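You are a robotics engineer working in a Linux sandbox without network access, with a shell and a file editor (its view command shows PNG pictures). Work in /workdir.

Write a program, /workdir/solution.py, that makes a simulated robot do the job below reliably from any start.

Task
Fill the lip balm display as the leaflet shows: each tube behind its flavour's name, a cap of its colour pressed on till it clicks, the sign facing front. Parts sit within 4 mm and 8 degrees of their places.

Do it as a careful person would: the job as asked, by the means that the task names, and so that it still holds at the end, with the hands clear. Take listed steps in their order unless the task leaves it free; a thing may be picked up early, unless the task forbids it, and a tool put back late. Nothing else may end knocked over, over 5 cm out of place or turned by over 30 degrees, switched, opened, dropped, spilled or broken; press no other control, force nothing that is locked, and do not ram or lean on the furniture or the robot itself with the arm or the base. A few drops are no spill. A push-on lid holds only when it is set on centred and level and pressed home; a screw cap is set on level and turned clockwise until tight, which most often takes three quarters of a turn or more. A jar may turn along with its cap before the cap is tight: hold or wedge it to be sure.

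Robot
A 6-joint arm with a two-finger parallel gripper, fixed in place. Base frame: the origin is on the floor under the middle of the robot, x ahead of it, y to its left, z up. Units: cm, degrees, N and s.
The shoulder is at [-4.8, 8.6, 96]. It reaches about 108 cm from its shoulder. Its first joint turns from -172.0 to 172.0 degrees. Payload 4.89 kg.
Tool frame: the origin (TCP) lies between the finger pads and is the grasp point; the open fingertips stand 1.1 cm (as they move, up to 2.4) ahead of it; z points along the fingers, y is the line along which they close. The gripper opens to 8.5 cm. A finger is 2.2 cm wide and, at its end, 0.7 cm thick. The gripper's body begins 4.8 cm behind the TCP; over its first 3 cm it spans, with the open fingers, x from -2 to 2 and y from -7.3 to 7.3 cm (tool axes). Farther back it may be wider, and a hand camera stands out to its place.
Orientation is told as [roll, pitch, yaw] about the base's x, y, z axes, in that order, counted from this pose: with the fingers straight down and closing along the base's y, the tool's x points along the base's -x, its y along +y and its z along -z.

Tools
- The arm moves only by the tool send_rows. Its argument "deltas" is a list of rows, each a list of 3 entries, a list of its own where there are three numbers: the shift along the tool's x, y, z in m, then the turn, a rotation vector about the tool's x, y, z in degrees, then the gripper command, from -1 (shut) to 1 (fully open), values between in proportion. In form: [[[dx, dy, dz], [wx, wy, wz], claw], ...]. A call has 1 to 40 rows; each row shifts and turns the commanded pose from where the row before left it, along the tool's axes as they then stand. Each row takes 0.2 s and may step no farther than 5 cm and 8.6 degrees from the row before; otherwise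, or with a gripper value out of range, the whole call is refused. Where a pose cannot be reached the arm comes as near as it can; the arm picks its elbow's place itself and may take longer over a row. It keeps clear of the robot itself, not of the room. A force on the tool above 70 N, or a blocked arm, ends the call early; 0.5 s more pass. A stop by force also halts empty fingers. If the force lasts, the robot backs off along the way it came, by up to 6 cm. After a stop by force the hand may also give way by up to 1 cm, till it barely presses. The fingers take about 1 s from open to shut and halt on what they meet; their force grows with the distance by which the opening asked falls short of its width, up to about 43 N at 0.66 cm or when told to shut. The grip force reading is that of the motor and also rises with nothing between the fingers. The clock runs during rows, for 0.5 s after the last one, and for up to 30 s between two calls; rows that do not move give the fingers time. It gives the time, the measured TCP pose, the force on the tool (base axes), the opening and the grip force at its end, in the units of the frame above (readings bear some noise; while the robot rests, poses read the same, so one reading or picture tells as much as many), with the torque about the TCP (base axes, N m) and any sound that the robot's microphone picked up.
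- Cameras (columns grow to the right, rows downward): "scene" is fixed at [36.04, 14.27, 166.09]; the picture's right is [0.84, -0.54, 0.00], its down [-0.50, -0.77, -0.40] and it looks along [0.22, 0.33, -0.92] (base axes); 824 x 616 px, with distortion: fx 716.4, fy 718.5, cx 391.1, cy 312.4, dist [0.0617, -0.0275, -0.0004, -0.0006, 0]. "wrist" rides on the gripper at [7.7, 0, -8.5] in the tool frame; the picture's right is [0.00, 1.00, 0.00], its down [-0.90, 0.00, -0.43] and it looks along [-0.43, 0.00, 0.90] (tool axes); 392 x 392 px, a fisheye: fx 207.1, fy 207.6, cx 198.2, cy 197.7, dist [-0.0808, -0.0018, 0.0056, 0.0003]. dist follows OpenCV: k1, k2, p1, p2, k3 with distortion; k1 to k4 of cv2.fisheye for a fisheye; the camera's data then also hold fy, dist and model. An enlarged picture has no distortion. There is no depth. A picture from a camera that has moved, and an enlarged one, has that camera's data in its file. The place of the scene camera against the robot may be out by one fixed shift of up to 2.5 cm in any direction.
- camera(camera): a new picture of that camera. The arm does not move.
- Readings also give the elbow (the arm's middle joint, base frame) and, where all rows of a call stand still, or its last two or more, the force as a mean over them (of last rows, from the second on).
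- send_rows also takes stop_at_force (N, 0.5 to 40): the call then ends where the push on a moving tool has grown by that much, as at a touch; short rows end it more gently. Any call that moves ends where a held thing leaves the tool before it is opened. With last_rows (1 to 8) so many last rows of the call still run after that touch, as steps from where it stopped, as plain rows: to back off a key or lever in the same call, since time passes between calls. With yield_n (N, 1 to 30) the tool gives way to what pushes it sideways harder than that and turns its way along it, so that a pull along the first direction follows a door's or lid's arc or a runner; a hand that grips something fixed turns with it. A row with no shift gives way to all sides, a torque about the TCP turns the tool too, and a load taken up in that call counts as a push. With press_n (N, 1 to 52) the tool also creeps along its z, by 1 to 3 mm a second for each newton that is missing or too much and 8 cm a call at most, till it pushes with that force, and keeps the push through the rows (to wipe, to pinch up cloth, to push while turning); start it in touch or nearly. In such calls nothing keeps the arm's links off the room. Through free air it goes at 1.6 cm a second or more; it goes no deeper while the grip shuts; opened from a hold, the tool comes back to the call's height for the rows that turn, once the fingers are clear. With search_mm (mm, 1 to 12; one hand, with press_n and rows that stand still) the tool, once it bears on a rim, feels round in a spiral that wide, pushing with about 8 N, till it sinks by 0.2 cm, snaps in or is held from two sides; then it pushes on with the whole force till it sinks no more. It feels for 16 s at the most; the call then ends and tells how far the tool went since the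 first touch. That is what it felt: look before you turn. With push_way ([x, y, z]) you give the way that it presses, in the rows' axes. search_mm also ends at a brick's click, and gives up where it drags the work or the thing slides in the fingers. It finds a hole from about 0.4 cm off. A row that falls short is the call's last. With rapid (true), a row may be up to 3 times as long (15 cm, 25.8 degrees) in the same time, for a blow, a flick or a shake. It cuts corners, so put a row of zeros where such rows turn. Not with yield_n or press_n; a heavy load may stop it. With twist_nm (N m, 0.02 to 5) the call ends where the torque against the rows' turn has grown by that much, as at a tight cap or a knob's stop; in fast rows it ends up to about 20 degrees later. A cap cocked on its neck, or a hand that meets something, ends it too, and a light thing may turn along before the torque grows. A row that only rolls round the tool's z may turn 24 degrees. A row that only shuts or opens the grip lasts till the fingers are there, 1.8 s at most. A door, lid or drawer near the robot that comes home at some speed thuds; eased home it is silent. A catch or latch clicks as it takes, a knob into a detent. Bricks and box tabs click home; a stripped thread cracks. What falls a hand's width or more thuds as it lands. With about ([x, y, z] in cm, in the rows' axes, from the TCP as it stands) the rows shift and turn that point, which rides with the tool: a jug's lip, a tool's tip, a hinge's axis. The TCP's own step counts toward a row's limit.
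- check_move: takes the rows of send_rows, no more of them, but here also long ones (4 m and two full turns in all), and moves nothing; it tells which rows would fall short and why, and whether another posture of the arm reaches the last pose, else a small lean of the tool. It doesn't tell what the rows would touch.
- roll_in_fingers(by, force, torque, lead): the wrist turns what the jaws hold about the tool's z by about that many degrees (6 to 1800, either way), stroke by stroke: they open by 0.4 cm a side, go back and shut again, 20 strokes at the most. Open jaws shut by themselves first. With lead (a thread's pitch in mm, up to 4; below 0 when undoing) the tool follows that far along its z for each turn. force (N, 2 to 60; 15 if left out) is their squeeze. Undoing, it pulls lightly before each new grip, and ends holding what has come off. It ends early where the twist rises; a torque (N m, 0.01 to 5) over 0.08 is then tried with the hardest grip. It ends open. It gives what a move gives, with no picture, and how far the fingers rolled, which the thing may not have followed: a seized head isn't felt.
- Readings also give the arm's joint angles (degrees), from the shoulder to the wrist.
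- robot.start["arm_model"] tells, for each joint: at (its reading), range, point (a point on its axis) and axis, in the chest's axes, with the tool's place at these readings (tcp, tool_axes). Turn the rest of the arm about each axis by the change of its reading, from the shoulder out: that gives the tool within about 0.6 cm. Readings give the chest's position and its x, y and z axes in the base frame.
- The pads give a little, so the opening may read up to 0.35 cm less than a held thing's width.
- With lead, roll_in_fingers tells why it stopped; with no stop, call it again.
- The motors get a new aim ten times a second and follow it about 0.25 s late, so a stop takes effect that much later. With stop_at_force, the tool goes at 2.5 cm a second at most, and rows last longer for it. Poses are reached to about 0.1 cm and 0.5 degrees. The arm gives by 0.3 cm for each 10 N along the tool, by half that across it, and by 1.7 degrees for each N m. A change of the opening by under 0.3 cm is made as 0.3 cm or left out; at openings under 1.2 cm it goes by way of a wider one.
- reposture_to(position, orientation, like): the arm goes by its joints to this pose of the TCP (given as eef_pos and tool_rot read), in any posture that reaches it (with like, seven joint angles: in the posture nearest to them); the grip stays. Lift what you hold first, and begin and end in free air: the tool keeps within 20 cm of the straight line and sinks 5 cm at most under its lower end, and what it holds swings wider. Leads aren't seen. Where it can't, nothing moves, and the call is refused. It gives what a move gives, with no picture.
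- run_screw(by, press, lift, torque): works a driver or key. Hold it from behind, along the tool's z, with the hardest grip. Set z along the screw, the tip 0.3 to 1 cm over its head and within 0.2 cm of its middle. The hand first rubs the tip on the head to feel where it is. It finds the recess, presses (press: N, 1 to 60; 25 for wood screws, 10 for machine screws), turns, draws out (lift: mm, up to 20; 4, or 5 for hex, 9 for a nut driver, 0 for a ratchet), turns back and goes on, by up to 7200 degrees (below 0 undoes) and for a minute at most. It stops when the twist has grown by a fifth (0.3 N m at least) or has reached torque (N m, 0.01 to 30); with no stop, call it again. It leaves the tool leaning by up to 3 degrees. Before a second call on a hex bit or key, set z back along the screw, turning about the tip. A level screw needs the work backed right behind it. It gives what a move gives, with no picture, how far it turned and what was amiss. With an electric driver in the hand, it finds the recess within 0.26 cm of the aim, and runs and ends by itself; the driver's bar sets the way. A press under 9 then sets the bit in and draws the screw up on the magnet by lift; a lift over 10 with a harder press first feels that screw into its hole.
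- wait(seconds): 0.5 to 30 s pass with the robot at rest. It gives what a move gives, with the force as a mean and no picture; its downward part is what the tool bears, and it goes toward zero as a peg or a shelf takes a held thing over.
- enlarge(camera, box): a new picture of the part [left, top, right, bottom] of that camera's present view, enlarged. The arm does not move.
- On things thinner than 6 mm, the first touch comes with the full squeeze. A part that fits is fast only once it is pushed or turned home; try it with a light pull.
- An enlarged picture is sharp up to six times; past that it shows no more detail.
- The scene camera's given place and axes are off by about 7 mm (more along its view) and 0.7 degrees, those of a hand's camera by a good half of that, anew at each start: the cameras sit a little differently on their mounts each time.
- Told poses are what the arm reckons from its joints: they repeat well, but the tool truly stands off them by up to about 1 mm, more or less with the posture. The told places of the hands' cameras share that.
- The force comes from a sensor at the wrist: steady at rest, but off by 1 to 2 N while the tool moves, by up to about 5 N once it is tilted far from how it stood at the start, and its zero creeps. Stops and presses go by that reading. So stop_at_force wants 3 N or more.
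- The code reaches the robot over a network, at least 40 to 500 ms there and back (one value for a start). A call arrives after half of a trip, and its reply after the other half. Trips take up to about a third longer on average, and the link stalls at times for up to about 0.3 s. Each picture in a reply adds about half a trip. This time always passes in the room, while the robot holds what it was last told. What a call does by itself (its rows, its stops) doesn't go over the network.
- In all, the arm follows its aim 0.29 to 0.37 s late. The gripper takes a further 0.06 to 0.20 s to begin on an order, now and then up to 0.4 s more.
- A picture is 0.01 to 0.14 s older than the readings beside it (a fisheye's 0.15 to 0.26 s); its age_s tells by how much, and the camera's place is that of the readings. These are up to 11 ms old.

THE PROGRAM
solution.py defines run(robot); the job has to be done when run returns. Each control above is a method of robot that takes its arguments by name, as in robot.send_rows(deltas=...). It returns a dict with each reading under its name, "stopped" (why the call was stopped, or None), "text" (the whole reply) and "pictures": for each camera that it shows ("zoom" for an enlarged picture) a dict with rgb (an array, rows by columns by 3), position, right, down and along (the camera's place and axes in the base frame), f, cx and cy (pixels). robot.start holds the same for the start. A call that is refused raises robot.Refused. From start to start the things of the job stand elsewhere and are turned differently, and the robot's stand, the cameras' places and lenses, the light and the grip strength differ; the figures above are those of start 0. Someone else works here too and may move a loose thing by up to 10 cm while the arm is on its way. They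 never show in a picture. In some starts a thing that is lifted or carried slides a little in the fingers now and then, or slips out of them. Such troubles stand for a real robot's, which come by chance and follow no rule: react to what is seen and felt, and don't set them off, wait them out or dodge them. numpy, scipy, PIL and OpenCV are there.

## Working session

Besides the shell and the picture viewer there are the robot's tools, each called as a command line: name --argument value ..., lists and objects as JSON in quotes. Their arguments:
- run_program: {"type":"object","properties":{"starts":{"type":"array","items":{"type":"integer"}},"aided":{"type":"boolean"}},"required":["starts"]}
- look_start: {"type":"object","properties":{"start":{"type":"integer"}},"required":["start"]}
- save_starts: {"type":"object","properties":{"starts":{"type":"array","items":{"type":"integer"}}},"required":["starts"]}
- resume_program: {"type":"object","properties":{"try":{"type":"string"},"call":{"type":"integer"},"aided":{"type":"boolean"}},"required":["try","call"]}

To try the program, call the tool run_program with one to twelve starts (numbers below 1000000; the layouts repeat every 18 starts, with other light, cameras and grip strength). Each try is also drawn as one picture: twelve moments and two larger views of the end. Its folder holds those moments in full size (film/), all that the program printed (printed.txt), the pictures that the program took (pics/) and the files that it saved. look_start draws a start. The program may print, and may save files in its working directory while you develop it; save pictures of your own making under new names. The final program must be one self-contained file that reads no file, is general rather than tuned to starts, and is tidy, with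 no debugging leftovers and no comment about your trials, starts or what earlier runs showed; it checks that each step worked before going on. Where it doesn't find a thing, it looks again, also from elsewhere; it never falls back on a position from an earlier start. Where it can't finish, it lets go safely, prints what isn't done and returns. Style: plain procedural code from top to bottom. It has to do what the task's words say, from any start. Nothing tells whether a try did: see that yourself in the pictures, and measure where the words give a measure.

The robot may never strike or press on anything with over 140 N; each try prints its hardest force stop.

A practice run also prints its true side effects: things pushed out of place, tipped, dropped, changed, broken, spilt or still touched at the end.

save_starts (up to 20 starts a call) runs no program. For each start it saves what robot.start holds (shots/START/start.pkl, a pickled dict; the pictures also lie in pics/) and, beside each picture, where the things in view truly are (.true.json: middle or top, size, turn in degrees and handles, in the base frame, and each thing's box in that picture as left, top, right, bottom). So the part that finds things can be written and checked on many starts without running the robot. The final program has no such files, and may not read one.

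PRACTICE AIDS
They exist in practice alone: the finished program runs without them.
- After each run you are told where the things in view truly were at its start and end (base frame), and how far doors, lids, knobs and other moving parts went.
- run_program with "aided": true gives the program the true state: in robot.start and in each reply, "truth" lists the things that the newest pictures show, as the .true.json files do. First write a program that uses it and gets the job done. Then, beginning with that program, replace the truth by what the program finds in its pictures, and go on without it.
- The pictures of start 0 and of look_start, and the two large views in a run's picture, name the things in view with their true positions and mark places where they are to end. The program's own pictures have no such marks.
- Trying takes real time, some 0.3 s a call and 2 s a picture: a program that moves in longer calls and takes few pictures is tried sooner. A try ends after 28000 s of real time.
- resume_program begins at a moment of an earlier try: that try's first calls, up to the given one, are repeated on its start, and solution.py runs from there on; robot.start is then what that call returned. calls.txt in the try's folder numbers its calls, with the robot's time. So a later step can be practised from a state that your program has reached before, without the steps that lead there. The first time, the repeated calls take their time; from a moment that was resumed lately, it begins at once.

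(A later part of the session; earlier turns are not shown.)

```bash
cd /workdir && cat src/c_vision.py src/d_shapes.py src/e_find.py
```

```text
# ---------------------------------------------------------------- pictures

def view_of(picture):
    """A wrist picture with its lens, the hand's pose and the picture's gradients."""
    rgb = cv2.GaussianBlur(picture["rgb"].astype(np.float32), (0, 0), 0.8)
    slope = [cv2.Sobel(rgb, -1, 1, 0) / 8, cv2.Sobel(rgb, -1, 0, 1) / 8]
    grain = np.median(np.linalg.norm(np.dstack(slope), axis=2))
    faint = 1.5 * grain + 0.012 * cv2.blur(rgb.mean(2), (7, 7))
    return SimpleNamespace(
        rgb=rgb, slope=[s / np.maximum(faint, 0.1)[..., None] for s in slope], raw=slope,
        focal=np.array([picture["f"], picture.get("fy", picture["f"])]),
        centre=np.array([picture["cx"], picture["cy"]]),
        bend=picture["dist"] if picture.get("model") == "fisheye" else None,
        hand=tool(), opening=S.reading["opening"])


def camera(view):
    """The pose of a view's camera, corrected for how it sits on its mount."""
    return world(view.hand, S.lens[0] + S.mount[:3]), view.hand[1] @ S.lens[1] @ spin(S.mount[3:])


def pixels(view, rays):
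    """Where rays, given in the camera's axes, fall in the picture."""
    if view.bend is None:
        return rays[..., :2] / np.maximum(rays[..., 2:], 1e-3) * view.focal + view.centre
    off = np.hypot(rays[..., :1], rays[..., 1:2]) + 1e-9
    angle = np.arctan2(off, rays[..., 2:])
    bent = angle * np.polyval([*view.bend[::-1], 1.0], angle * angle)
    return rays[..., :2] * (bent / off) * view.focal + view.centre


def project(view, points):
    return pixels(view, local(camera(view), points))


def sample(image, spots):
    """The image's values at pixel places, zero outside it."""
    flat = spots.reshape(-1, spots.shape[-2], 2).astype(np.float32)
    values = cv2.remap(image, flat, None, cv2.INTER_LINEAR)
    return values.reshape(spots.shape[:-1] + image.shape[2:])


def look(middle=None, radius=None):
    """A wrist picture: the whole view, or enlarged on a ball."""
    if middle is None:
        return view_of(S.robot.camera(camera="wrist")["pictures"]["wrist"])
    ray = local(S.lens, local(tool(), middle))
    size = S.fisheye.rgb.shape[0]
    half = np.clip(S.fisheye.focal[0] * radius / np.linalg.norm(ray), size / 12, size / 3)
    spot = np.clip(pixels(S.fisheye, ray), half, size - half)
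    reply = S.robot.enlarge(camera="wrist", box=np.r_[spot - half, spot + half].tolist())
    return view_of(reply["pictures"]["zoom"])


def in_sight(view, points):
    """Which points lie in the picture, and not behind the fingers."""
    spots = project(view, points)
    inside = np.all((spots > 3) & (spots < np.array(view.rgb.shape[1::-1]) - 4), axis=-1)
    eye, ends = local(view.hand, camera(view)[0]), local(view.hand, points)
    share = (eye[0] - 1.1) / np.maximum(eye[0] - ends[..., :1], 1e-3)
    _, side, ahead = np.moveaxis(eye + share * (ends - eye), -1, 0)
    aside = np.abs(side) - view.opening / 2
    back = FINGERTIP + 0.1 - ahead
    covered = (back > 0) & (share[..., 0] < 1) & (aside > -0.1 - 0.3 * np.maximum(back - 4, 0)) & (aside < 0.9 + 0.7 * back)
    return inside & ~covered


# ---------------------------------------------------------------- shapes
# A shape is a table of edge points: place, direction, the normals of the two faces
# that meet there, and whether the edge shows only as an outline of a smooth side.

def line(begin, end, face, other, smooth=0, gap=0.5):
    count = max(3, int(np.linalg.norm(np.subtract(end, begin)) / gap))
    places = np.linspace(begin, end, 2 * count + 1)[1::2]
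    rest = np.r_[unit(np.subtract(end, begin, dtype=float)), face, other, smooth]
    return np.c_[places, np.tile(rest, (count, 1))]


def ring(radius, height, face=0, count=36):
    """A circle on a round side. With face 1 or -1 it also bounds a top or a bottom."""
    out = np.array([level(a) for a in np.arange(count) * 360 / count])
    end = np.tile(face * UP, (count, 1))
    return np.c_[radius * out + height * UP, np.cross(UP, out), out, end, np.zeros(count)]


def barrel(radius, low, high):
    return np.vstack([line(radius * level(a) + low * UP, radius * level(a) + high * UP,
                           level(a - 3), level(a + 3), 1, 0.2) for a in range(0, 360, 6)])


def plate(width, near, far, height, gap=0.5):
    """The four edges of a level rectangle."""
    x = width / 2
    corners = [(-x, near, height), (x, near, height), (x, far, height), (-x, far, height)]
    return np.vstack([line(corners[k - 1], corners[k], UP, level(90 * k + 180), 0, gap) for k in range(4)])


def shifted(shape, place):
    return shape + np.r_[place, np.zeros(10)]


def edges(view, shape, pose):
    """The shape's edge points that can be seen at a pose, with their directions."""
    toward = unit(local(pose, camera(view)[0]) - shape[:, :3])
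    first, second = (toward * shape[:, 6:9]).sum(1), (toward * shape[:, 9:12]).sum(1)
    shown = np.where(shape[:, 12] > 0, first * second < 0, np.maximum(first, second) > 0.1)
    shown &= in_sight(view, world(pose, shape[:, :3]))
    return shape[shown, :3], shape[shown, 3:6]


def normals(view, points, directions):
    """The edge points' pixel places and the edges' normals there."""
    spots = project(view, points)
    run = project(view, points + 0.01 * directions) - spots
    return spots, unit(run[..., ::-1] * [-1, 1] + 1e-12)


def nudged(pose, step, pivot):
    """A pose moved along and about its own axes."""
    axes = pose[1] @ spin(step[3:6])
    return world(pose, pivot + step[:3]) - axes @ pivot, axes


def edge_field(across, down):
    """The doubled angle of a colour gradient as a vector, of length 1 on a clear edge."""
    xx, yy, xy = (across * across).sum(2), (down * down).sum(2), (across * down).sum(2)
    return np.dstack([xx - yy, 2 * xy]) / (xx + yy + 4)[..., None]


def search(view, shape, pose, span, tries=25000):
    """The pose within span (three shifts, three turns) whose edges suit the picture best."""
    points, directions = edges(view, shape, pose)
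    if len(points) < 12:
        return pose, 0.0
    keep = np.random.default_rng(0).permutation(len(points))[:140]
    points, directions = points[keep], directions[keep]
    pivot = points.mean(0)
    lever = np.radians([np.linalg.norm(np.cross(points - pivot, axis), axis=1).mean() for axis in np.eye(3)])
    scale = np.r_[1, 1, 1, lever]
    pixel = np.linalg.norm(world(pose, pivot) - camera(view)[0]) / view.focal[0]
    field = edge_field(*view.slope)
    room = np.array(span, float) * scale
    while True:
        cell = pixel
        while np.prod(2 * np.ceil(room / cell) + 1) > tries:
            cell *= 1.1
        steps = [np.linspace(-r, r, 2 * int(np.ceil(r / cell)) + 1) / s for r, s in zip(room, scale)]
        shifts = np.array(list(itertools.product(*steps[:3])))
        soft = cv2.GaussianBlur(field, (0, 0), 0.45 * cell / pixel)
        best = -1.0, pose
        for turn in itertools.product(*steps[3:]):
            turned = nudged(pose, np.r_[0, 0, 0, turn], pivot)
            places = world(turned, points)
            x, y = normals(view, places, directions @ turned[1].T)[1].T
            found = sample(soft, project(view, places + (shifts @ pose[1].T)[:, None]))
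            scores = (found[..., 0] @ (x * x - y * y) + found[..., 1] @ (2 * x * y)) / len(points)
            if scores.max() > best[0]:
                best = scores.max(), (turned[0] + pose[1] @ shifts[scores.argmax()], turned[1])
        score, pose = best
        if cell == pixel:
            return pose, score
        room = np.minimum(room, 1.5 * cell)


def match(view, shape, pose, reach):
    """For each edge point, the picture's edge within reach pixels of it."""
    points, directions = edges(view, shape, pose)
    if len(points) == 0:
        return points, points[:, :2], points[:, :2]
    spots, normal = normals(view, world(pose, points), directions @ pose[1].T)
    offsets = np.arange(-reach - 1, reach + 1.1, 0.5)
    probes = spots[:, None] + normal[:, None] * offsets[:, None]
    steep, clear = (np.linalg.norm(sum(sample(s, probes) * normal[:, None, k:k + 1] for k, s in enumerate(pair)), axis=2)
                    for pair in (view.raw, view.slope))
    before, middle, after = steep[:, :-4], steep[:, 2:-2], steep[:, 4:]
    peaks = (middle >= steep[:, 1:-3]) & (middle >= steep[:, 3:-1]) & (clear[:, 2:-2] > 1)
    worth = peaks * np.sqrt(middle) / (1 + (offsets[2:-2] / reach) ** 2)
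    at = np.arange(len(points)), worth.argmax(1)
    between = (after - before)[at] / np.maximum(2 * (2 * middle - before - after)[at], 1e-6)
    offset = offsets[2:-2][at[1]] + np.clip(between, -0.5, 0.5)
    good = worth[at] > 0
    return points[good], (spots + normal * offset[:, None])[good], normal[good]


def refine(views, shape, pose, span, mount=(0,) * 6, starts=None):
    """Fits the pose, and the camera's mount if that has a span too, to the pictures' edges.

    With starts, the first pairing of edges is made from each picture's own pose.
    """
    spread, base, pivot = np.r_[span, mount].astype(float), S.mount, shape[:, :3].mean(0)

    def trial(q):
        S.mount = base + q[6:] * spread[6:]
        return nudged(pose, q * spread, pivot)

    def misses(q):
        tried = trial(q)
        return np.concatenate([((project(view, world(tried, points)) - spots) * normal).sum(1)
                               for view, (points, spots, normal) in zip(views, matches)])

    q = np.zeros(12)
    for reach in (3.0, 2.0, 1.5, 1.5):
        matches = [match(view, shape, start, reach) for view, start in zip(views, starts or [trial(q)] * len(views))]
        for _ in range(10 if starts else 3):
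            miss = misses(q)
            slopes = np.array([(misses(q + 1e-4 * e) - miss) / 1e-4 if s else 0 * miss
                               for e, s in zip(np.eye(12), spread)])
            weighted = slopes / (1 + (3 * miss / reach) ** 2)
            q = q - np.linalg.solve(weighted @ slopes.T + 4 * np.eye(12), weighted @ miss + 4 * q)
        starts = None
    return trial(q)


def likeness(view, shape, pose):
    """How well the shape's edges at a pose run along the picture's: 1 at best, 0 by chance."""
    return search(view, shape, pose, np.zeros(6))[1]


def locate(view, shape, pose, span):
    """Finds a shape near a guess. Returns its pose and its likeness."""
    pose = refine([view], shape, search(view, shape, pose, span)[0], span)
    return pose, likeness(view, shape, pose)

def board(length, thickness, low, high):
    """The top and the upright edges of a standing board."""
    corners = [(x * length / 2, y * thickness / 2, x, y) for x in (-1, 1) for y in (-1, 1)]
    return np.vstack([plate(length, -thickness / 2, thickness / 2, high, 0.25)]
                     + [line((x, y, low), (x, y, high), (a, 0, 0), (0, b, 0), 0, 0.4) for x, y, a, b in corners])


# The display stands on its origin, with x to the right and y to the back as a customer sees it.
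ROWS = [(2.9, 5.8), (-1.5, 4.6), (-5.9, 3.4)]       # y and height, in the order of the leaflet
COLUMNS = [-5.0, 0.0, 5.0]
SLOT = np.array([0.0, 6.6, 8.5])
STEPS = np.vstack([plate(16.0, y - 2.2, y + 2.2, z, 1.0) for y, z in ROWS]
                  + [plate(16.0, 5.1, 8.1, 8.5, 1.0), shifted(plate(13.2, -0.35, 0.35, 0.0, 0.3), SLOT)])
DISPLAY = np.vstack([STEPS] + [shifted(ring(0.82, -0.07, 1, 20), [x, y, z]) for y, z in ROWS for x in COLUMNS])
HOLE = np.vstack([ring(0.82, -0.1, 1, 60), ring(0.925, 0.0, 1, 60)])

# Each part stands on its origin. The sign faces its own -y.
TUBE_HEAD = np.vstack([ring(0.582, 6.2, 1), ring(0.658, 6.138), barrel(0.658, 5.0, 6.0), barrel(0.79, 2.2, 4.7)]
                      + [ring(0.79, z) for z in (4.885, 4.662, 4.527, 4.393)])
TUBE = np.vstack([TUBE_HEAD, barrel(0.79, 0.8, 2.2), ring(0.77, 0.0, -1)] + [ring(0.79, z) for z in (1.215, 1.345, 1.475)])
CAP = np.vstack([ring(0.731, 1.8, 1, 48), ring(0.791, 1.69, 0, 48), ring(0.79, -0.03, -1, 48), barrel(0.79, 0.1, 1.6)])
SIGN = board(13.0, 0.57, 1.7, 7.0)
SIGN_HELD = np.vstack([board(13.0, 0.57, 0.0, 7.0)] + [line((x, -0.25, z), (x, 0.25, z), (x / 6.5, 0, 0), (0, 0, z / 3.5 - 1), 0, 0.025)
                                                       for x in (-6.5, 6.5) for z in (0.0, 7.0)])
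SIGN_IN_REST = np.vstack([SIGN, plate(15.0, -2.25, 2.25, 1.3)])

HUES = {"mint": 148, "rose": 338, "honey": 44}      # left to right in the leaflet
WOOD = 31

# shape, standing and top: its edges in the fingers, on its stand and from afar.
# tips: how high above its foot the fingertips hold it. depth: how far it goes in or on.
TUBES = SimpleNamespace(name="tube", shape=TUBE, standing=TUBE_HEAD, top=ring(0.62, 6.17, 1, 20),
                        height=6.2, width=1.55, length=0.0, tips=3.2, aside=0.0, depth=2.0,
                        disc=0.58, least=0.29, patch=0.004, strength={"mint": 0.22, "rose": 0.23, "honey": 0.37})
CAPS = SimpleNamespace(name="cap", shape=CAP, standing=CAP, top=ring(0.77, 1.75, 1, 20),
                       height=1.8, width=1.55, length=0.0, tips=0.45, aside=0.0, depth=1.3,
                       disc=0.79, least=0.4, patch=0.1, strength={"mint": 0.48, "rose": 0.47, "honey": 0.75})
SIGNS = SimpleNamespace(name="sign", shape=SIGN_HELD, standing=SIGN, top=plate(13.0, -0.285, 0.285, 7.0),
                        height=7.0, width=0.6, length=12.4, tips=4.0, aside=2.0, depth=1.6)

# ---------------------------------------------------------------- finding things

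def tint(rgb):
    """Hue, saturation and brightness, with the light's colour taken out."""
    hsv = cv2.cvtColor((rgb / S.white).astype(np.float32).reshape(1, -1, 3), cv2.COLOR_RGB2HSV)
    return np.moveaxis(hsv.reshape(np.shape(rgb)), -1, 0)


def coloured(rgb, hue, tolerance, least, most=1.0):
    hues, strength, light = tint(rgb)
    return (np.abs(wrap(hues - hue)) < tolerance) & (strength > least) & (strength <= most) & (light > 8)


def flavoured(rgb, kind, flavour):
    strength = kind.strength[flavour]
    return coloured(rgb, HUES[flavour], 18, 0.55 * strength, 1.4 * strength)


def painted(rgb, flavour):
    """Whether colours are those of a cap or a tube's label, in light or in shade."""
    tolerance = min(40, 0.6 * abs(wrap(HUES[flavour] - WOOD)))
    return coloured(rgb, HUES[flavour], tolerance, 0.6 * CAPS.strength[flavour])


def white_of(view):
    """The light's colour: that of the brightest surfaces which do not burn out."""
    rgb = view.rgb[view.rgb.max(2) < 250]
    white = np.median(rgb[rgb.min(1) > np.percentile(rgb.min(1), 85)], axis=0)
    return white / white.mean()


def from_above(view, middle, radius, cell):
    """The picture laid out on the level plane through middle: the places and their colours."""
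    ticks = np.arange(-radius, radius, cell)
    places = middle + np.dstack([*np.meshgrid(ticks, ticks), np.zeros((len(ticks),) * 2)])
    return places, sample(view.rgb, project(view, places))


def peaks(places, response, window, least):
    """The places of the response's local maxima, the strongest first."""
    found = (response == ndimage.maximum_filter(response, window)) & (response > least)
    kept = []
    for place in places[found][np.argsort(-response[found])]:
        if all(np.linalg.norm(place - other) > 1.0 for other in kept):
            kept.append(place)
    return kept


def spot_display(view, doubt):
    """Likely poses of the display in a wide picture. doubt: of the table's height."""
    eye = camera(view)[0]
    places, rgb = from_above(view, at_height(eye, S.table + 5), 60, 0.5)
    wood = ndimage.uniform_filter(coloured(rgb, WOOD, 12, 0.25).astype(float), 28)
    shape = np.vstack([DISPLAY] + [shifted(kind.top, seat) for kind, seat in S.fitted])
    for place in peaks(places, wood, 31, 0.35)[:3]:
        middles = [place + (place - eye) * up / (place[2] - eye[2]) - 5 * UP for up in {-doubt, 0, doubt}]
        guesses = [search(view, shape, (middle, spin(yaw * UP)), [3, 3, 0, 0, 0, 45])
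                   for middle in middles for yaw in (0, 90, 180, 270)]
        yield search(view, shape, max(guesses, key=lambda guess: guess[1])[0], [1.5, 1.5, doubt / 2, 0, 0, 3])[0]


def spot_sign(view):
    """Likely poses of the sign in its rest in a wide picture, the best first."""
    places, rgb = from_above(view, at_height(camera(view)[0], S.table + 2.5), 55, 0.5)
    wood = coloured(rgb, WOOD, 12, 0.25) & ~ndimage.binary_dilation(before_display(view, places), iterations=2)
    guesses = [search(view, SIGN_IN_REST, (at_height(place, S.table + 0.5), np.eye(3)), [4, 4, 0, 0, 0, 90])
               for place in peaks(places, ndimage.gaussian_filter(wood.astype(float), 5), 21, 0.12)[:10]]
    return [pose for pose, _ in sorted(guesses, key=lambda guess: -guess[1])
            if np.abs(local(S.display, pose[0])[:2]).max() > 10][:4]


def before_display(view, places):
    """Whether what shows at these places in a picture is the display or something on it."""
    eye = camera(view)[0]
    x, y, z = local(S.display, eye + np.multiply.outer(np.linspace(0.6, 1.0, 30), places - eye)).T
    return np.any((np.abs(x) < 8.0) & (np.abs(y) < 8.1) & (z < 9.6 + y / 3), axis=-1).T


def on_side_of(view, place, top, kind):
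    """Whether what shows at a place in a picture is the side of the part that has this top."""
    ray = place - camera(view)[0]
    below = place + np.linspace(0, 0.75 * kind.height, 20)[:, None] * ray / -ray[2]
    return np.hypot(*(below - top).T[:2]).min() < 0.18 * kind.height


def spot_parts(view, kind, middle, radius):
    """The upright tubes or caps round a place, by the coloured disc on top: (flavour, foot)."""
    places, rgb = from_above(view, at_height(middle, S.table + 0.45 + kind.height), radius, 0.08)
    x, y = np.meshgrid(*[np.arange(-13, 14) * 0.08] * 2)
    apart = np.hypot(x, y) - kind.disc
    rim, disc = np.exp(-(apart / 0.06) ** 2), (apart < -0.17) * 1.0
    rim, disc, twice = rim / rim.sum(), disc / disc.sum(), 2 * np.arctan2(y, x)
    light = np.log(rgb + 8)
    field = edge_field(cv2.Sobel(light, -1, 1, 0) * 10, cv2.Sobel(light, -1, 0, 1) * 10)
    roundness = cv2.filter2D(field[..., 0], -1, rim * np.cos(twice)) + cv2.filter2D(field[..., 1], -1, rim * np.sin(twice))
    inside = cv2.filter2D(rgb, -1, disc)
    found = [(flavour, top) for flavour in HUES
             for top in peaks(places, roundness * flavoured(inside, kind, flavour), 15, 0.45)
             if search(view, kind.standing, (top - kind.height * UP, np.eye(3)), [0.12, 0.12, 0, 0, 0, 0])[1] > kind.least]
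    return [(flavour, top - kind.height * UP) for flavour, top in found if not before_display(view, top)
            and not any(on_side_of(view, top, other, kind) for name, other in found if name == flavour and other is not top)]



def spot_patches(views, kind, flavour, middle, reach, cell):
    """The places round middle at which two views show a part-sized patch of the flavour's colour.

    reach: how far to search, sideways and in height.
    """
    blur, heights = (0.37 + 0.1 * kind.height) / cell, middle[2] + np.arange(-reach[1], reach[1], 2 * cell)
    patches = []
    for view in views:
        places, rgb = map(np.array, zip(*(from_above(view, at_height(middle, z), reach[0], cell) for z in heights)))
        paint = painted(rgb, flavour).astype(np.float32)
        narrow, wide = (ndimage.gaussian_filter(paint, (0, s, s)) for s in (blur, 3 * blur))
        patches.append(np.maximum(narrow - 1.5 * wide, 0))
    return peaks(places, sum(a * b for a, b in itertools.combinations(patches, 2)), 5, kind.patch)
```

```bash
cd /workdir && sed -n 1,520p src/f_job.py
```

```text
# ---------------------------------------------------------------- what stands in the way
# A block reaches down from its top: (top middle, axes, half length, half width, rounding).

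def on_display(x, y, z):
    return world(S.display, [x, y, z])


def display_blocks(pose):
    blocks = [(world(pose, [0, y, z]), pose[1], 8.0, 2.2, 0.0) for y, z in ROWS]
    blocks.append((world(pose, SLOT), pose[1], 8.0, 1.5, 0.0))
    return blocks + [(world(pose, seat + kind.height * UP), pose[1], kind.length / 2, 0.0, kind.width / 2)
                     for kind, seat in S.fitted]


def all_blocks():
    """The display with the parts in it, and the parts that were last seen in stock."""
    return display_blocks(S.display) + [(foot + kind.height * UP, np.eye(3), 0.0, 0.0, 0.8)
                                        for kind in (TUBES, CAPS) for foot in S.waiting[kind.name]]


def clearance(points, blocks):
    """How far each point lies outside all blocks."""
    gaps = []
    for top, axes, length, width, rounding in blocks:
        x, y, z = np.moveaxis(local((top, axes), points), -1, 0)
        beside = np.hypot(np.maximum(np.abs(x) - length, 0), np.maximum(np.abs(y) - width, 0)) - rounding
        gaps.append(np.maximum(beside, z))
    return np.min(gaps, axis=0)


def display_shape(view, pose):
    """Those edges of the display and of the parts in it that nothing on it hides."""
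    shape = np.vstack([DISPLAY] + [shifted(kind.top, seat) for kind, seat in S.fitted])
    points = world(pose, shape[:, :3])[:, None]
    rays = points + unit(camera(view)[0] - points) * np.arange(0.4, 10, 0.4)[:, None]
    return shape[clearance(rays, display_blocks(pose)).min(1) > 0]


# ---------------------------------------------------------------- getting to know the table

def overlook(middle, aside=0.0):
    """Takes the camera high above a place."""
    heading = outward(middle)
    away = at_height(middle + aside * level(heading + 90) - S.shoulder, 0)
    place = S.shoulder + unit(away) * np.clip(np.linalg.norm(away), 40, 76)
    travel(at_height(place, S.table + 36), attitude(outward(place)))


def locate_display(guess, span):
    view = look(world(guess, 6 * UP), 12.5)
    return locate(view, display_shape(view, guess), guess, span)


def find_display(near, doubt):
    """Searches for the display from above a place and from its sides. doubt: of the table's height."""
    for aside in (0, 18, -18, 40, -40):
        overlook(near, aside)
        view = look()
        if S.white is None:
            S.white = white_of(view)
        for guess in spot_display(view, doubt):
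            pose, like = locate_display(guess, [1, 1, 0.2 + doubt / 3, 0, 0, 3])
            if like > 0.42:
                S.display, S.table = pose, pose[0][2]
                return
    raise LookupError("the display was not found")


def follow_display():
    """Measures the display anew. Returns False if it had been moved."""
    pose, like = locate_display(S.display, [0.6, 0.6, 0.1, 0, 0, 2])
    if like > 0.38:
        S.display = pose
        return True
    find_display(S.display[0], 0)
    return False


def front_view(y, z, x=0.0):
    """A pose over the display, from which the camera looks toward its back."""
    place = on_display(x, y, z)
    return place, attitude(outward(place) + np.clip(wrap(bearing(S.display[1][:, 1]) - outward(place)), -160, 160))


def viewpoints():
    """Poses round the display that differ in heading, lean and distance."""
    middle = on_display(0, 0, 4.5)
    heading = outward(middle)
    for turn, sideways, forward, distance in ((0, 0, 8, 36), (75, 25, 10, 27), (-75, -25, 10, 27), (0, 0, 35, 25)):
        axes = spin(sideways * level(heading) + forward * level(heading - 90)) @ attitude(heading + turn)
        for _ in range(3):
            place = middle - axes @ (LENS + distance * unit(np.array([-0.15, 0, 1])))
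            axes = within_reach(place, axes)
        yield at_height(place, max(place[2], S.table + 18)), axes
    yield front_view(-8, 18)


def calibrate():
    """Works out how the wrist camera sits on its mount. Returns a view of the display's front."""
    for _ in range(4):
        views, starts = [], []
        for place, axes in viewpoints():
            travel(place, axes)
            views.append(look(on_display(0, 0, 5), 12))
            starts.append(locate(views[-1], DISPLAY, S.display, [1.8, 1.8, 1.5, 0, 0, 2.5])[0])
        pose = refine(views, DISPLAY, S.display, [2, 2, 2, 0, 0, 3], [0.7] * 6, starts)
        if min(likeness(view, DISPLAY, pose) for view in views) > 0.45:
            S.display, S.table = pose, pose[0][2]
            return views[-1]
        S.mount = np.zeros(6)
        find_display(S.display[0], 2)
    raise LookupError("the pictures of the display do not agree")


def centre_on_fingers():
    """Corrects the camera's mount sideways, so that the two pads show evenly about the TCP."""
    half = grip(PRE_OPEN) / 2
    pads = np.vstack([line((1.1, side * (half + y), -1), (1.1, side * (half + y), 2), (1, 0, 0), (1, 0, 0), 0, 0.1)
                      for side in (-1, 1) for y in (0.15, 0.64)])
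    view = look(world(tool(), [1.1, 0, 0.5]), 4)
    view.opening = FULL_OPEN
    pose, like = locate(view, pads, view.hand, [0, 0.25, 0, 0, 0, 0])
    if like > 0.4:
        S.mount[:3] -= local(view.hand, pose[0])


def read_labels(view):
    """The columns' flavours, by the colours of the name labels or else as the leaflet has them."""
    patch = np.array(list(itertools.product(np.linspace(-1.8, 1.8, 13), [-8.1], np.linspace(1.1, 2.3, 5))))
    flavours = []
    for x in COLUMNS:
        rgb = sample(view.rgb, project(view, world(S.display, patch + [x, 0, 0])))
        flavours.append(max(HUES, key=lambda flavour: coloured(rgb, HUES[flavour], 16, 0.22).mean()))
    return flavours if len(set(flavours)) == 3 else list(HUES)


def find_sign():
    """Searches for the sign round the display."""
    for aside in (0, -18, 18, -35, 35):
        overlook(S.display[0], aside)
        for guess in spot_sign(look()):
            view = look(world(guess, 3.5 * UP), 10)
            pose, like = locate(view, SIGN_IN_REST, guess, [1, 1, 0.4, 0, 0, 4])
            if like > 0.45 and likeness(view, SIGN, pose) > 0.55:
                return pose
    raise LookupError("the sign was not found")


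def printed_side(view, pose):
    """-1 if the print is on the -y side of a sign at this pose, else 1, by the side in view."""
    side = np.sign(local(pose, camera(view)[0])[1])
    face = np.array(list(itertools.product(np.linspace(-6, 6, 25), [0.3 * side], np.linspace(2.2, 6.6, 9))))
    plain = coloured(sample(view.rgb, project(view, world(pose, face))), WOOD, 15, 0.25).mean() > 0.4
    return -side if plain else side


def survey(kind, flavour, attempt):
    """The middle of the largest group of parts round the display that has the flavour, or None.

    A part counts if it shows at the same place from two sides, which a picture of one does not.
    """
    heading, aside = outward(S.display[0]), (0, 14, -14)[attempt]
    stand = S.display[0] - 12 * level(heading)
    overlook(stand, aside)
    seen, wide = [], look()
    for turn in range(30 * attempt, 360, 60):
        middle = on_display(0, 0, 4) + (22 + 8 * attempt) * level(heading + turn)
        if in_sight(wide, middle[None])[0]:
            seen += [part for part in spot_parts(look(middle, 17), kind, middle, 20)
                     if all(np.linalg.norm(part[1] - other[1]) > 1.5 for other in seen)]
    groups = [np.array([foot for _, foot in seen if np.linalg.norm(foot - place) < 11])
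              for name, place in seen if name == flavour]
    for group in sorted(groups, key=len, reverse=True)[:3]:
        middle = group.mean(0)
        overlook(middle)
        again = [part for part in spot_parts(look(middle + kind.height * UP, 13), kind, middle, 14)
                 if np.linalg.norm(group - part[1], axis=1).min() < 0.9]
        if any(name == flavour for name, _ in again):
            return np.mean([foot for _, foot in again], axis=0)
    return None


# ---------------------------------------------------------------- planning a grasp

def grasp(kind, foot, heading, tilt):
    """The pose of the tool that holds a part standing upright on foot."""
    lean, axes = np.sin(np.radians(tilt)), attitude(heading, tilt)
    tips = foot + (kind.tips + 1.1 * lean) * UP + (0.7 * lean - kind.aside) * level(heading)
    return tips - FINGERTIP * axes[:, 2], axes


@functools.cache
def hand_points(opening):
    """Points on the outline of the fingers, the gripper's body and the camera, in the tool frame."""
    half = opening / 2
    profile = np.array([(1.1, half + 0.7, FINGERTIP), (1.1, half + 1.5, 1.1), (1.4, half + 1.6, -1.4),
                        (2.0, half + 3.4, -2.0), (2.0, 7.3, -4.8), (4.0, 7.3, -8.0), (6.0, 6.0, -20.0)])
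    sides = [np.c_[np.full(25, a * x), np.linspace(-y, y, 25), np.full(25, z)] for x, y, z in profile for a in (-1, 0, 1)]
    return np.vstack(sides + [LENS + list(itertools.product(np.arange(-2, 2.1, 0.5), (-1.5, 0, 1.5), [1.0]))])


def strain(place, axes, lift, blocks, opening=PRE_OPEN):
    """What speaks against a pose and a lift from it: reach, the last joint's range and tight room."""
    stretch, _, last = posture(place + lift * UP, axes)
    return (max(0, stretch - 78) / 3 + 20 * max(0, stretch - STRETCH + 0.3, 20 - stretch)
            + abs(last) / 100 + 100 * (abs(last) > ROLL)
            + 10 * max(0, 0.8 - clearance(world((place, axes), hand_points(opening)), blocks).min()))


def effort(kind, foot, heading, tilt, blocks):
    """What speaks against a grasp of a standing part: its strain, its tilt and a blocked view."""
    place, axes = grasp(kind, foot, heading, tilt)
    eye = world((place + (kind.depth + 3) * UP, axes), LENS)
    sight = np.linspace(eye, foot + (kind.depth + 0.3) * UP, 30)[:-5]
    return strain(place, axes, kind.depth + 3.5, blocks) + tilt / 12 + 4 * max(0, 0.5 - clearance(sight, blocks).min())


def best_heading(kind, foot, tilt, blocks):
    """The least effort of holding a round part at a place with this tilt, and its heading."""
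    headings = bearing(S.display[1][:, 0]) + np.arange(0, 360, 15)
    blocks = [block for block in blocks if block[4] == 0 or np.hypot(*(block[0] - foot)[:2]) > 0.8]
    return min((effort(kind, foot, heading, tilt, blocks), heading) for heading in headings)


# ---------------------------------------------------------------- picking

def take(kind, foot, heading, tilt, flip=0):
    """Closes the fingers on a standing part and lifts it. flip: the heading against the part's x."""
    place, axes = grasp(kind, foot, heading, tilt)
    settle(at_height(place, S.aim[0][2]), axes, FINGERTIP, 0.08)
    if sink(S.aim[0][2] - place[2], 8, 0.4):
        raise RuntimeError(f"the fingers met something on the way to a {kind.name}")
    send([S.aim] * 2)
    hand = tool()
    if abs(grip(0.0) - kind.width) > 0.3:
        grip(PRE_OPEN)
        raise RuntimeError(f"the fingers missed a {kind.name}")
    S.held = local(hand, foot) * [1, 0, 1], hand[1].T @ spin((heading - flip) * UP)
    S.tilt, S.origin, S.heard = tilt, (foot, heading - flip), ""
    go(S.aim[0] + 2.5 * UP, step=0.8)


def pick_sign(seat):
    """Takes the sign by its top edge, in a grasp that also suits the slot."""
    pose = find_sign()
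    side = np.sign(local(pose, S.shoulder)[1])
    travel(world(pose, [0, 0, 20]), attitude(bearing(-side * pose[1][:, 1])))
    view = look(world(pose, 3.5 * UP), 10)
    pose, like = locate(view, SIGN, pose, [1, 1, 0.3, 0, 0, 4])
    if like < 0.5:
        raise RuntimeError("the sign is no longer where it was")
    if printed_side(view, pose) > 0:
        pose = pose[0], pose[1] @ spin(180 * UP)
    yaw, blocks = bearing(pose[1][:, 0]), display_blocks(S.display)
    _, flip, tilt = min((effort(SIGNS, pose[0], yaw + flip, tilt, blocks)
                         + effort(SIGNS, on_display(*seat), bearing(S.display[1][:, 0]) + flip, tilt, blocks), flip, tilt)
                        for flip in (0, 180) for tilt in TILTS)
    hover(*grasp(SIGNS, pose[0] + 5 * UP, yaw + flip, tilt))
    pose, like = locate(look(world(pose, 5 * UP), 7.5), SIGN, pose, [0.3, 0.3, 0.1, 0, 0, 1.5])
    if like < 0.5:
        raise RuntimeError("the sign is no longer where it was")
    take(SIGNS, pose[0], bearing(pose[1][:, 0]) + flip, tilt, flip)


def parts_in_stock(kind, flavour, attempt):
    """Looks closely at where the parts of a kind stand, and searches the table if the flavour isn't there."""
    for turn in range(4):
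        middle = S.stock.get(kind.name)
        if middle is not None:
            stand = (3 + 5 * (attempt % 2), (0, 5, -5)[attempt % 3], kind.height + 15)
            travel(middle + spin(outward(middle) * UP) @ stand, attitude(outward(middle)))
            parts = spot_parts(look(middle + kind.height * UP, 11), kind, middle, 13)
            if any(name == flavour for name, _ in parts):
                return parts
        if turn < 3:
            S.stock[kind.name] = survey(kind, flavour, turn)
    raise LookupError(f"no {flavour} {kind.name} was found")


def next_in_stock(kind, flavour, attempt):
    """The foot of the part to be taken next. The others are noted as standing in the way."""
    parts = parts_in_stock(kind, flavour, attempt)
    feet = sorted((place for name, place in parts if name == flavour), key=lambda place: np.linalg.norm(place - S.shoulder))
    foot = feet[attempt % len(feet)]
    S.waiting[kind.name] = [place for _, place in parts if place is not foot]
    return foot


def pick_round(kind, flavour, foot, seat):
    """Takes a standing tube or cap, in a grasp that also suits its seat."""
    plans = []
    for tilt in TILTS:
        cost, heading = best_heading(kind, foot, tilt, all_blocks())
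        plans.append((cost + best_heading(kind, on_display(*seat), tilt, display_blocks(S.display))[0], heading, tilt))
    _, heading, tilt = min(plans)
    hover(*grasp(kind, foot + (kind.height - kind.tips + 2.2) * UP, heading, tilt))
    view = look(foot + (kind.height - 1) * UP, 2.6)
    (foot, _), like = locate(view, kind.standing, (foot, np.eye(3)), [0.7, 0.7, 0.5, 0, 0, 0])
    top = sample(view.rgb, project(view, foot + ring(0.3, kind.height)[:, :3]))
    if like < 0.38 or flavoured(top, kind, flavour).mean() < 0.6:
        raise RuntimeError(f"the {flavour} {kind.name} is no longer where it was")
    take(kind, foot, heading, tilt)


# ---------------------------------------------------------------- parts that have fallen
# A fallen part has a middle, and its top is tipped from upright toward a heading.

def tipped(kind, middle, heading, tip):
    """The pose of a fallen part."""
    axes = spin(heading * UP) @ spin([0, tip, 0])
    return middle - axes[:, 2] * kind.height / 2, axes


def top_of_cap(views, middle, axis):
    """The way to a cap's closed end, by whether the end that is best seen is dark inside its rim."""
    view, end = max(itertools.product(views, (axis, -axis)), key=lambda seen: unit(camera(seen[0])[0] - middle) @ seen[1])
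    pose = tipped(CAPS, middle, bearing(end), np.degrees(np.arccos(end[2])))
    inside, rim = (tint(sample(view.rgb, project(view, world(pose, ring(radius, CAPS.height)[:, :3]))))[2] for radius in (0.3, 0.7))
    return -end if np.median(inside) < 0.72 * np.percentile(rim, 75) else end


def fit_fallen(views, kind, patch):
    """The pose of a part whose paint shows at a place, and its likeness."""
    fits = []
    for tip in range(0, 181, 30):
        lean = np.sin(np.radians(tip))
        middle = patch + (0.53 * kind.height - 1.35) * (1 - lean) * UP
        span = [0.45 * (1 - lean), 0.35, 0.6 * lean, 15 * (lean > 0.1), 0, 0]
        for heading in np.linspace(0, 360, max(1, round(12 * lean)), endpoint=False):
            fits.append([search(view, kind.shape, tipped(kind, middle, heading, tip), span, 2500) for view in views])
    poses = []
    for found in sorted(fits, key=lambda found: sum(like for _, like in found))[-4:]:
        starts = [pose for pose, _ in found]
        pose = refine(views, kind.shape, starts[0], [1, 1, 1, 20, 20, 0], starts=starts)
        poses.append((pose, np.median([search(view, kind.shape, pose, [0.06, 0.06, 0.06, 0, 0, 0])[1] for view in views])))
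    return max(poses, key=lambda found: found[1])


def views_round(place, radius=None):
    """Three pictures of a place from different sides: whole, or enlarged to a radius."""
    views = []
    for turn in (70, 180, 290):
        overlook(place + 17 * level(outward(place) + turn))
        views.append(look(place, radius) if radius else look())
    return views


def astray(place):
    """Whether a place is clear of the parts in the display and in stock."""
    return clearance(place, [block for block in all_blocks() if block[4] > 0]) > 0


def examine(kind, flavour, guess):
    """Looks closely at a place. Returns the middle, heading and tip of a fallen part there, or None."""
    views = views_round(guess, 5)
    patches = [patch for patch in spot_patches(views, kind, flavour, guess, (5, 3), 0.1) if astray(patch)]
    if not patches:
        return None
    pose, like = fit_fallen(views, kind, min(patches, key=lambda patch: np.linalg.norm(patch - guess)))
    middle, axis = world(pose, kind.height / 2 * UP), pose[1][:, 2]
    if like < 0.38 or middle[2] < S.table + 0.3 or not astray(middle):
        return None
    axis = top_of_cap(views, middle, axis) if kind is CAPS else axis
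    return middle, bearing(axis), np.degrees(np.arccos(axis[2]))


def find_fallen(kind, flavour, near):
    """Searches round a place, then farther off, for a part that is neither fitted nor in stock."""
    tried = []
    for middle in [near] + [near + 22 * level(outward(near) + turn) for turn in (180, 90, 270, 0)]:
        for guess in spot_patches(views_round(middle), kind, flavour, at_height(middle, S.table + 5), (40, 4.6), 0.25)[:25]:
            low = guess[2] < S.table + 4.2 or np.abs(local(S.display, guess)[:2]).max() < 9
            if low and astray(guess) and all(np.linalg.norm(guess - place) > 2 for place in tried):
                tried.append(guess)
                found = examine(kind, flavour, guess)
                if found:
                    return found
    return None


def pinch(middle, heading, tilt):
    """The pose of the tool that holds a fallen part by its middle, with the fingertips just off the table."""
    lean, axes = abs(np.sin(np.radians(tilt))), attitude(heading, tilt)
    return middle + (1.1 * lean - 0.55) * UP - 0.2 * lean * level(heading) - FINGERTIP * axes[:, 2], axes


def free_place():
    """A bare place on the near side of the display, and a heading along which the hand can lean both ways."""
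    middle = S.display[0] - 16 * level(outward(S.display[0]))
    overlook(middle)
    places, rgb = from_above(look(), middle, 36, 0.5)
    light, blocks = np.log(rgb + 8), all_blocks()
    near = (np.linalg.norm(places - middle, axis=2) < 17) & (rgb.min(2) > 20)
    smooth = ndimage.gaussian_gradient_magnitude(light.mean(2), 1) < 0.03
    bare = smooth & (np.abs(light - np.median(light[near & smooth], axis=0)).max(2) < 0.25)
    room = np.minimum(0.5 * ndimage.distance_transform_edt(np.pad(bare, 1))[1:-1, 1:-1], 7).astype(np.float32)
    roomy = (near & (room >= 0.7 * room[near].max()))[::3, ::3]
    plans = []
    for spot, own in zip(places[::3, ::3][roomy], room[::3, ::3][roomy]):
        for heading in outward(spot) + np.arange(-120, 121, 15):
            swing = spot + np.multiply.outer(np.linspace(-15, 15, 16), level(heading))
            swept = sample(room, (swing - places[0, 0])[:, :2] / 0.5).mean()
            cost = sum(strain(*pinch(spot + UP, heading, tilt), 15, blocks) for tilt in (TUMBLE, TUMBLE + 90))
            plans.append((cost - swept - own / 2, tuple(spot), heading))
    _, spot, heading = min(plans)
    return np.array(spot), heading


def pinch_from_above(kind, middle, axis, missed):
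    """The least cramped grasp of a fallen part, as (tool pose, opening). missed: headings that failed."""
    blocks, plans = all_blocks(), []
    for turn, tilt, along in itertools.product(bearing(axis) + np.arange(0, 360, 15), (0, -20, 20), (0, -0.3, 0.3)):
        endwise = abs(level(turn + 90) @ axis)
        across = np.sqrt(1.001 - endwise ** 2)
        opening = 1.1 + min((kind.width + 2.2 * endwise) / across, kind.height * endwise + kind.width * across)
        hand = pinch(middle + along * kind.height * (level(turn) if kind is CAPS else across * axis), turn, tilt)
        cost = 4 * abs(along) + abs(tilt) / 15 + kind.height * endwise * (0.2 + 2 * across)
        cost += 5 * sum(abs(wrap(2 * (turn - other))) < 45 for other in missed)
        plans.append((cost + strain(*hand, 3, blocks, opening), hand, opening))
    return min(plans, key=lambda plan: plan[0])[1:]


def shift(hand, opening, pose, goal):
    """Takes a fallen part with the tool at hand, and sets it down turned from pose to goal."""
    grip(opening)
    hover(hand[0] + 3 * UP, hand[1])
    settle(hand[0] + 3 * UP, hand[1], FINGERTIP, 0.1)
    if sink(3, 5):
        go(S.aim[0] + 0.25 * UP)
    try:
        if grip(0.0) < 1.0:
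            raise RuntimeError("the fingers missed a fallen part")
        S.held = local(tool(), pose[0]), tool()[1].T @ pose[1]
        go(S.aim[0] + 2.5 * UP, step=0.8)
        rise()
        axes = goal[1] @ S.held[1].T
        hover(goal[0] - axes @ S.held[0] + 2 * UP, axes)
        sink(3.5, 4)
    finally:
        S.held = None
        grip(opening)
    lower(S.aim[0] + 4 * UP, S.aim[1])


def stand_up(kind, flavour, near, cramped):
    """Brings a fallen part to a free place and turns it upright there. Returns its foot, or None.

    A part that stands upright stays where it is, unless it may be cramped there.
    """
    (spot, toward), missed = free_place(), []
    for _ in range(14):
        grip(FULL_OPEN)
        found = examine(kind, flavour, near) or find_fallen(kind, flavour, near)
        if found is None:
            return None
        near, heading, tip = found
        free = np.hypot(*(near - spot)[:2]) < 4
        if tip < 12 and (free or not cramped):
            return near - kind.height / 2 * UP
        if free:
            heading, tip = (toward, 180) if tip > 135 else (toward + wrap(2 * (heading - toward)) / 2, 90)
            hand, opening, new_tip = pinch(near, heading, TUMBLE), PRE_OPEN, tip - 90
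        else:
            (hand, opening), new_tip = pinch_from_above(kind, near, tipped(kind, near, heading, tip)[1][:, 2], missed), tip
            missed.append(bearing(hand[1][:, 0]))
            if abs(tip - 90) > 75:
                heading = bearing(-hand[1][:, 0])
                tip = new_tip = 180 * (tip > 90)
        there = spot + (0.8 + abs(np.cos(np.radians(new_tip))) * (kind.height / 2 - 0.8)) * UP
        try:
            shift(hand, opening, tipped(kind, near, heading, tip), tipped(kind, there, toward, new_tip))
            near = there
        except RuntimeError as trouble:
            print(f"Trying again: {trouble}.")
    return None


def pick(kind, flavour, seat, attempt):
    """Takes the part for a seat. One that has fallen comes first."""
    grip(PRE_OPEN)
    if kind is SIGNS:
        return pick_sign(seat)
    foot = None
    if (kind.name, flavour) in S.fallen:
        foot = stand_up(kind, flavour, S.fallen[kind.name, flavour], attempt > 3)
        grip(PRE_OPEN)
    if foot is None:
        return pick_round(kind, flavour, next_in_stock(kind, flavour, attempt), seat)
    pick_round(kind, flavour, foot, seat)
    del S.fallen[kind.name, flavour]


# ---------------------------------------------------------------- placing

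def holding(foot, heading):
    """The pose of the tool at which the held part stands upright on foot."""
    axes = spin(heading * UP) @ S.held[1].T
    return foot - axes @ S.held[0], axes


def held_foot():
    return world(tool(), S.held[0])


def measure_held(view, kind):
    """Measures how the part sits in the fingers. A slide has to show clearly to be believed."""
    foot, axes = world(view.hand, S.held[0]), view.hand[1] @ S.held[1]
    pose, like = locate(view, kind.shape, (foot, axes), [0.08, 0.03, 0.04, 0, 0.3, 0])
    drops = FINGERTIP - S.held[0][2] + np.arange(kind.tips - 0.45, kind.height, 0.15)
    for span in ([0.1, 0.03, 0.07, 0, 1, 0], [0.8, 0.03, 0.07, 0, 10, 0]):
        slid = max((locate(view, kind.shape, (foot - drop * UP, axes), span) for drop in drops), key=lambda found: found[1])
        if slid[1] > like + 0.12:
            pose, like = slid
        if like > 0.5:
            break
    if like > 0.35:
        S.held = local(view.hand, pose[0]), view.hand[1].T @ pose[1]
```

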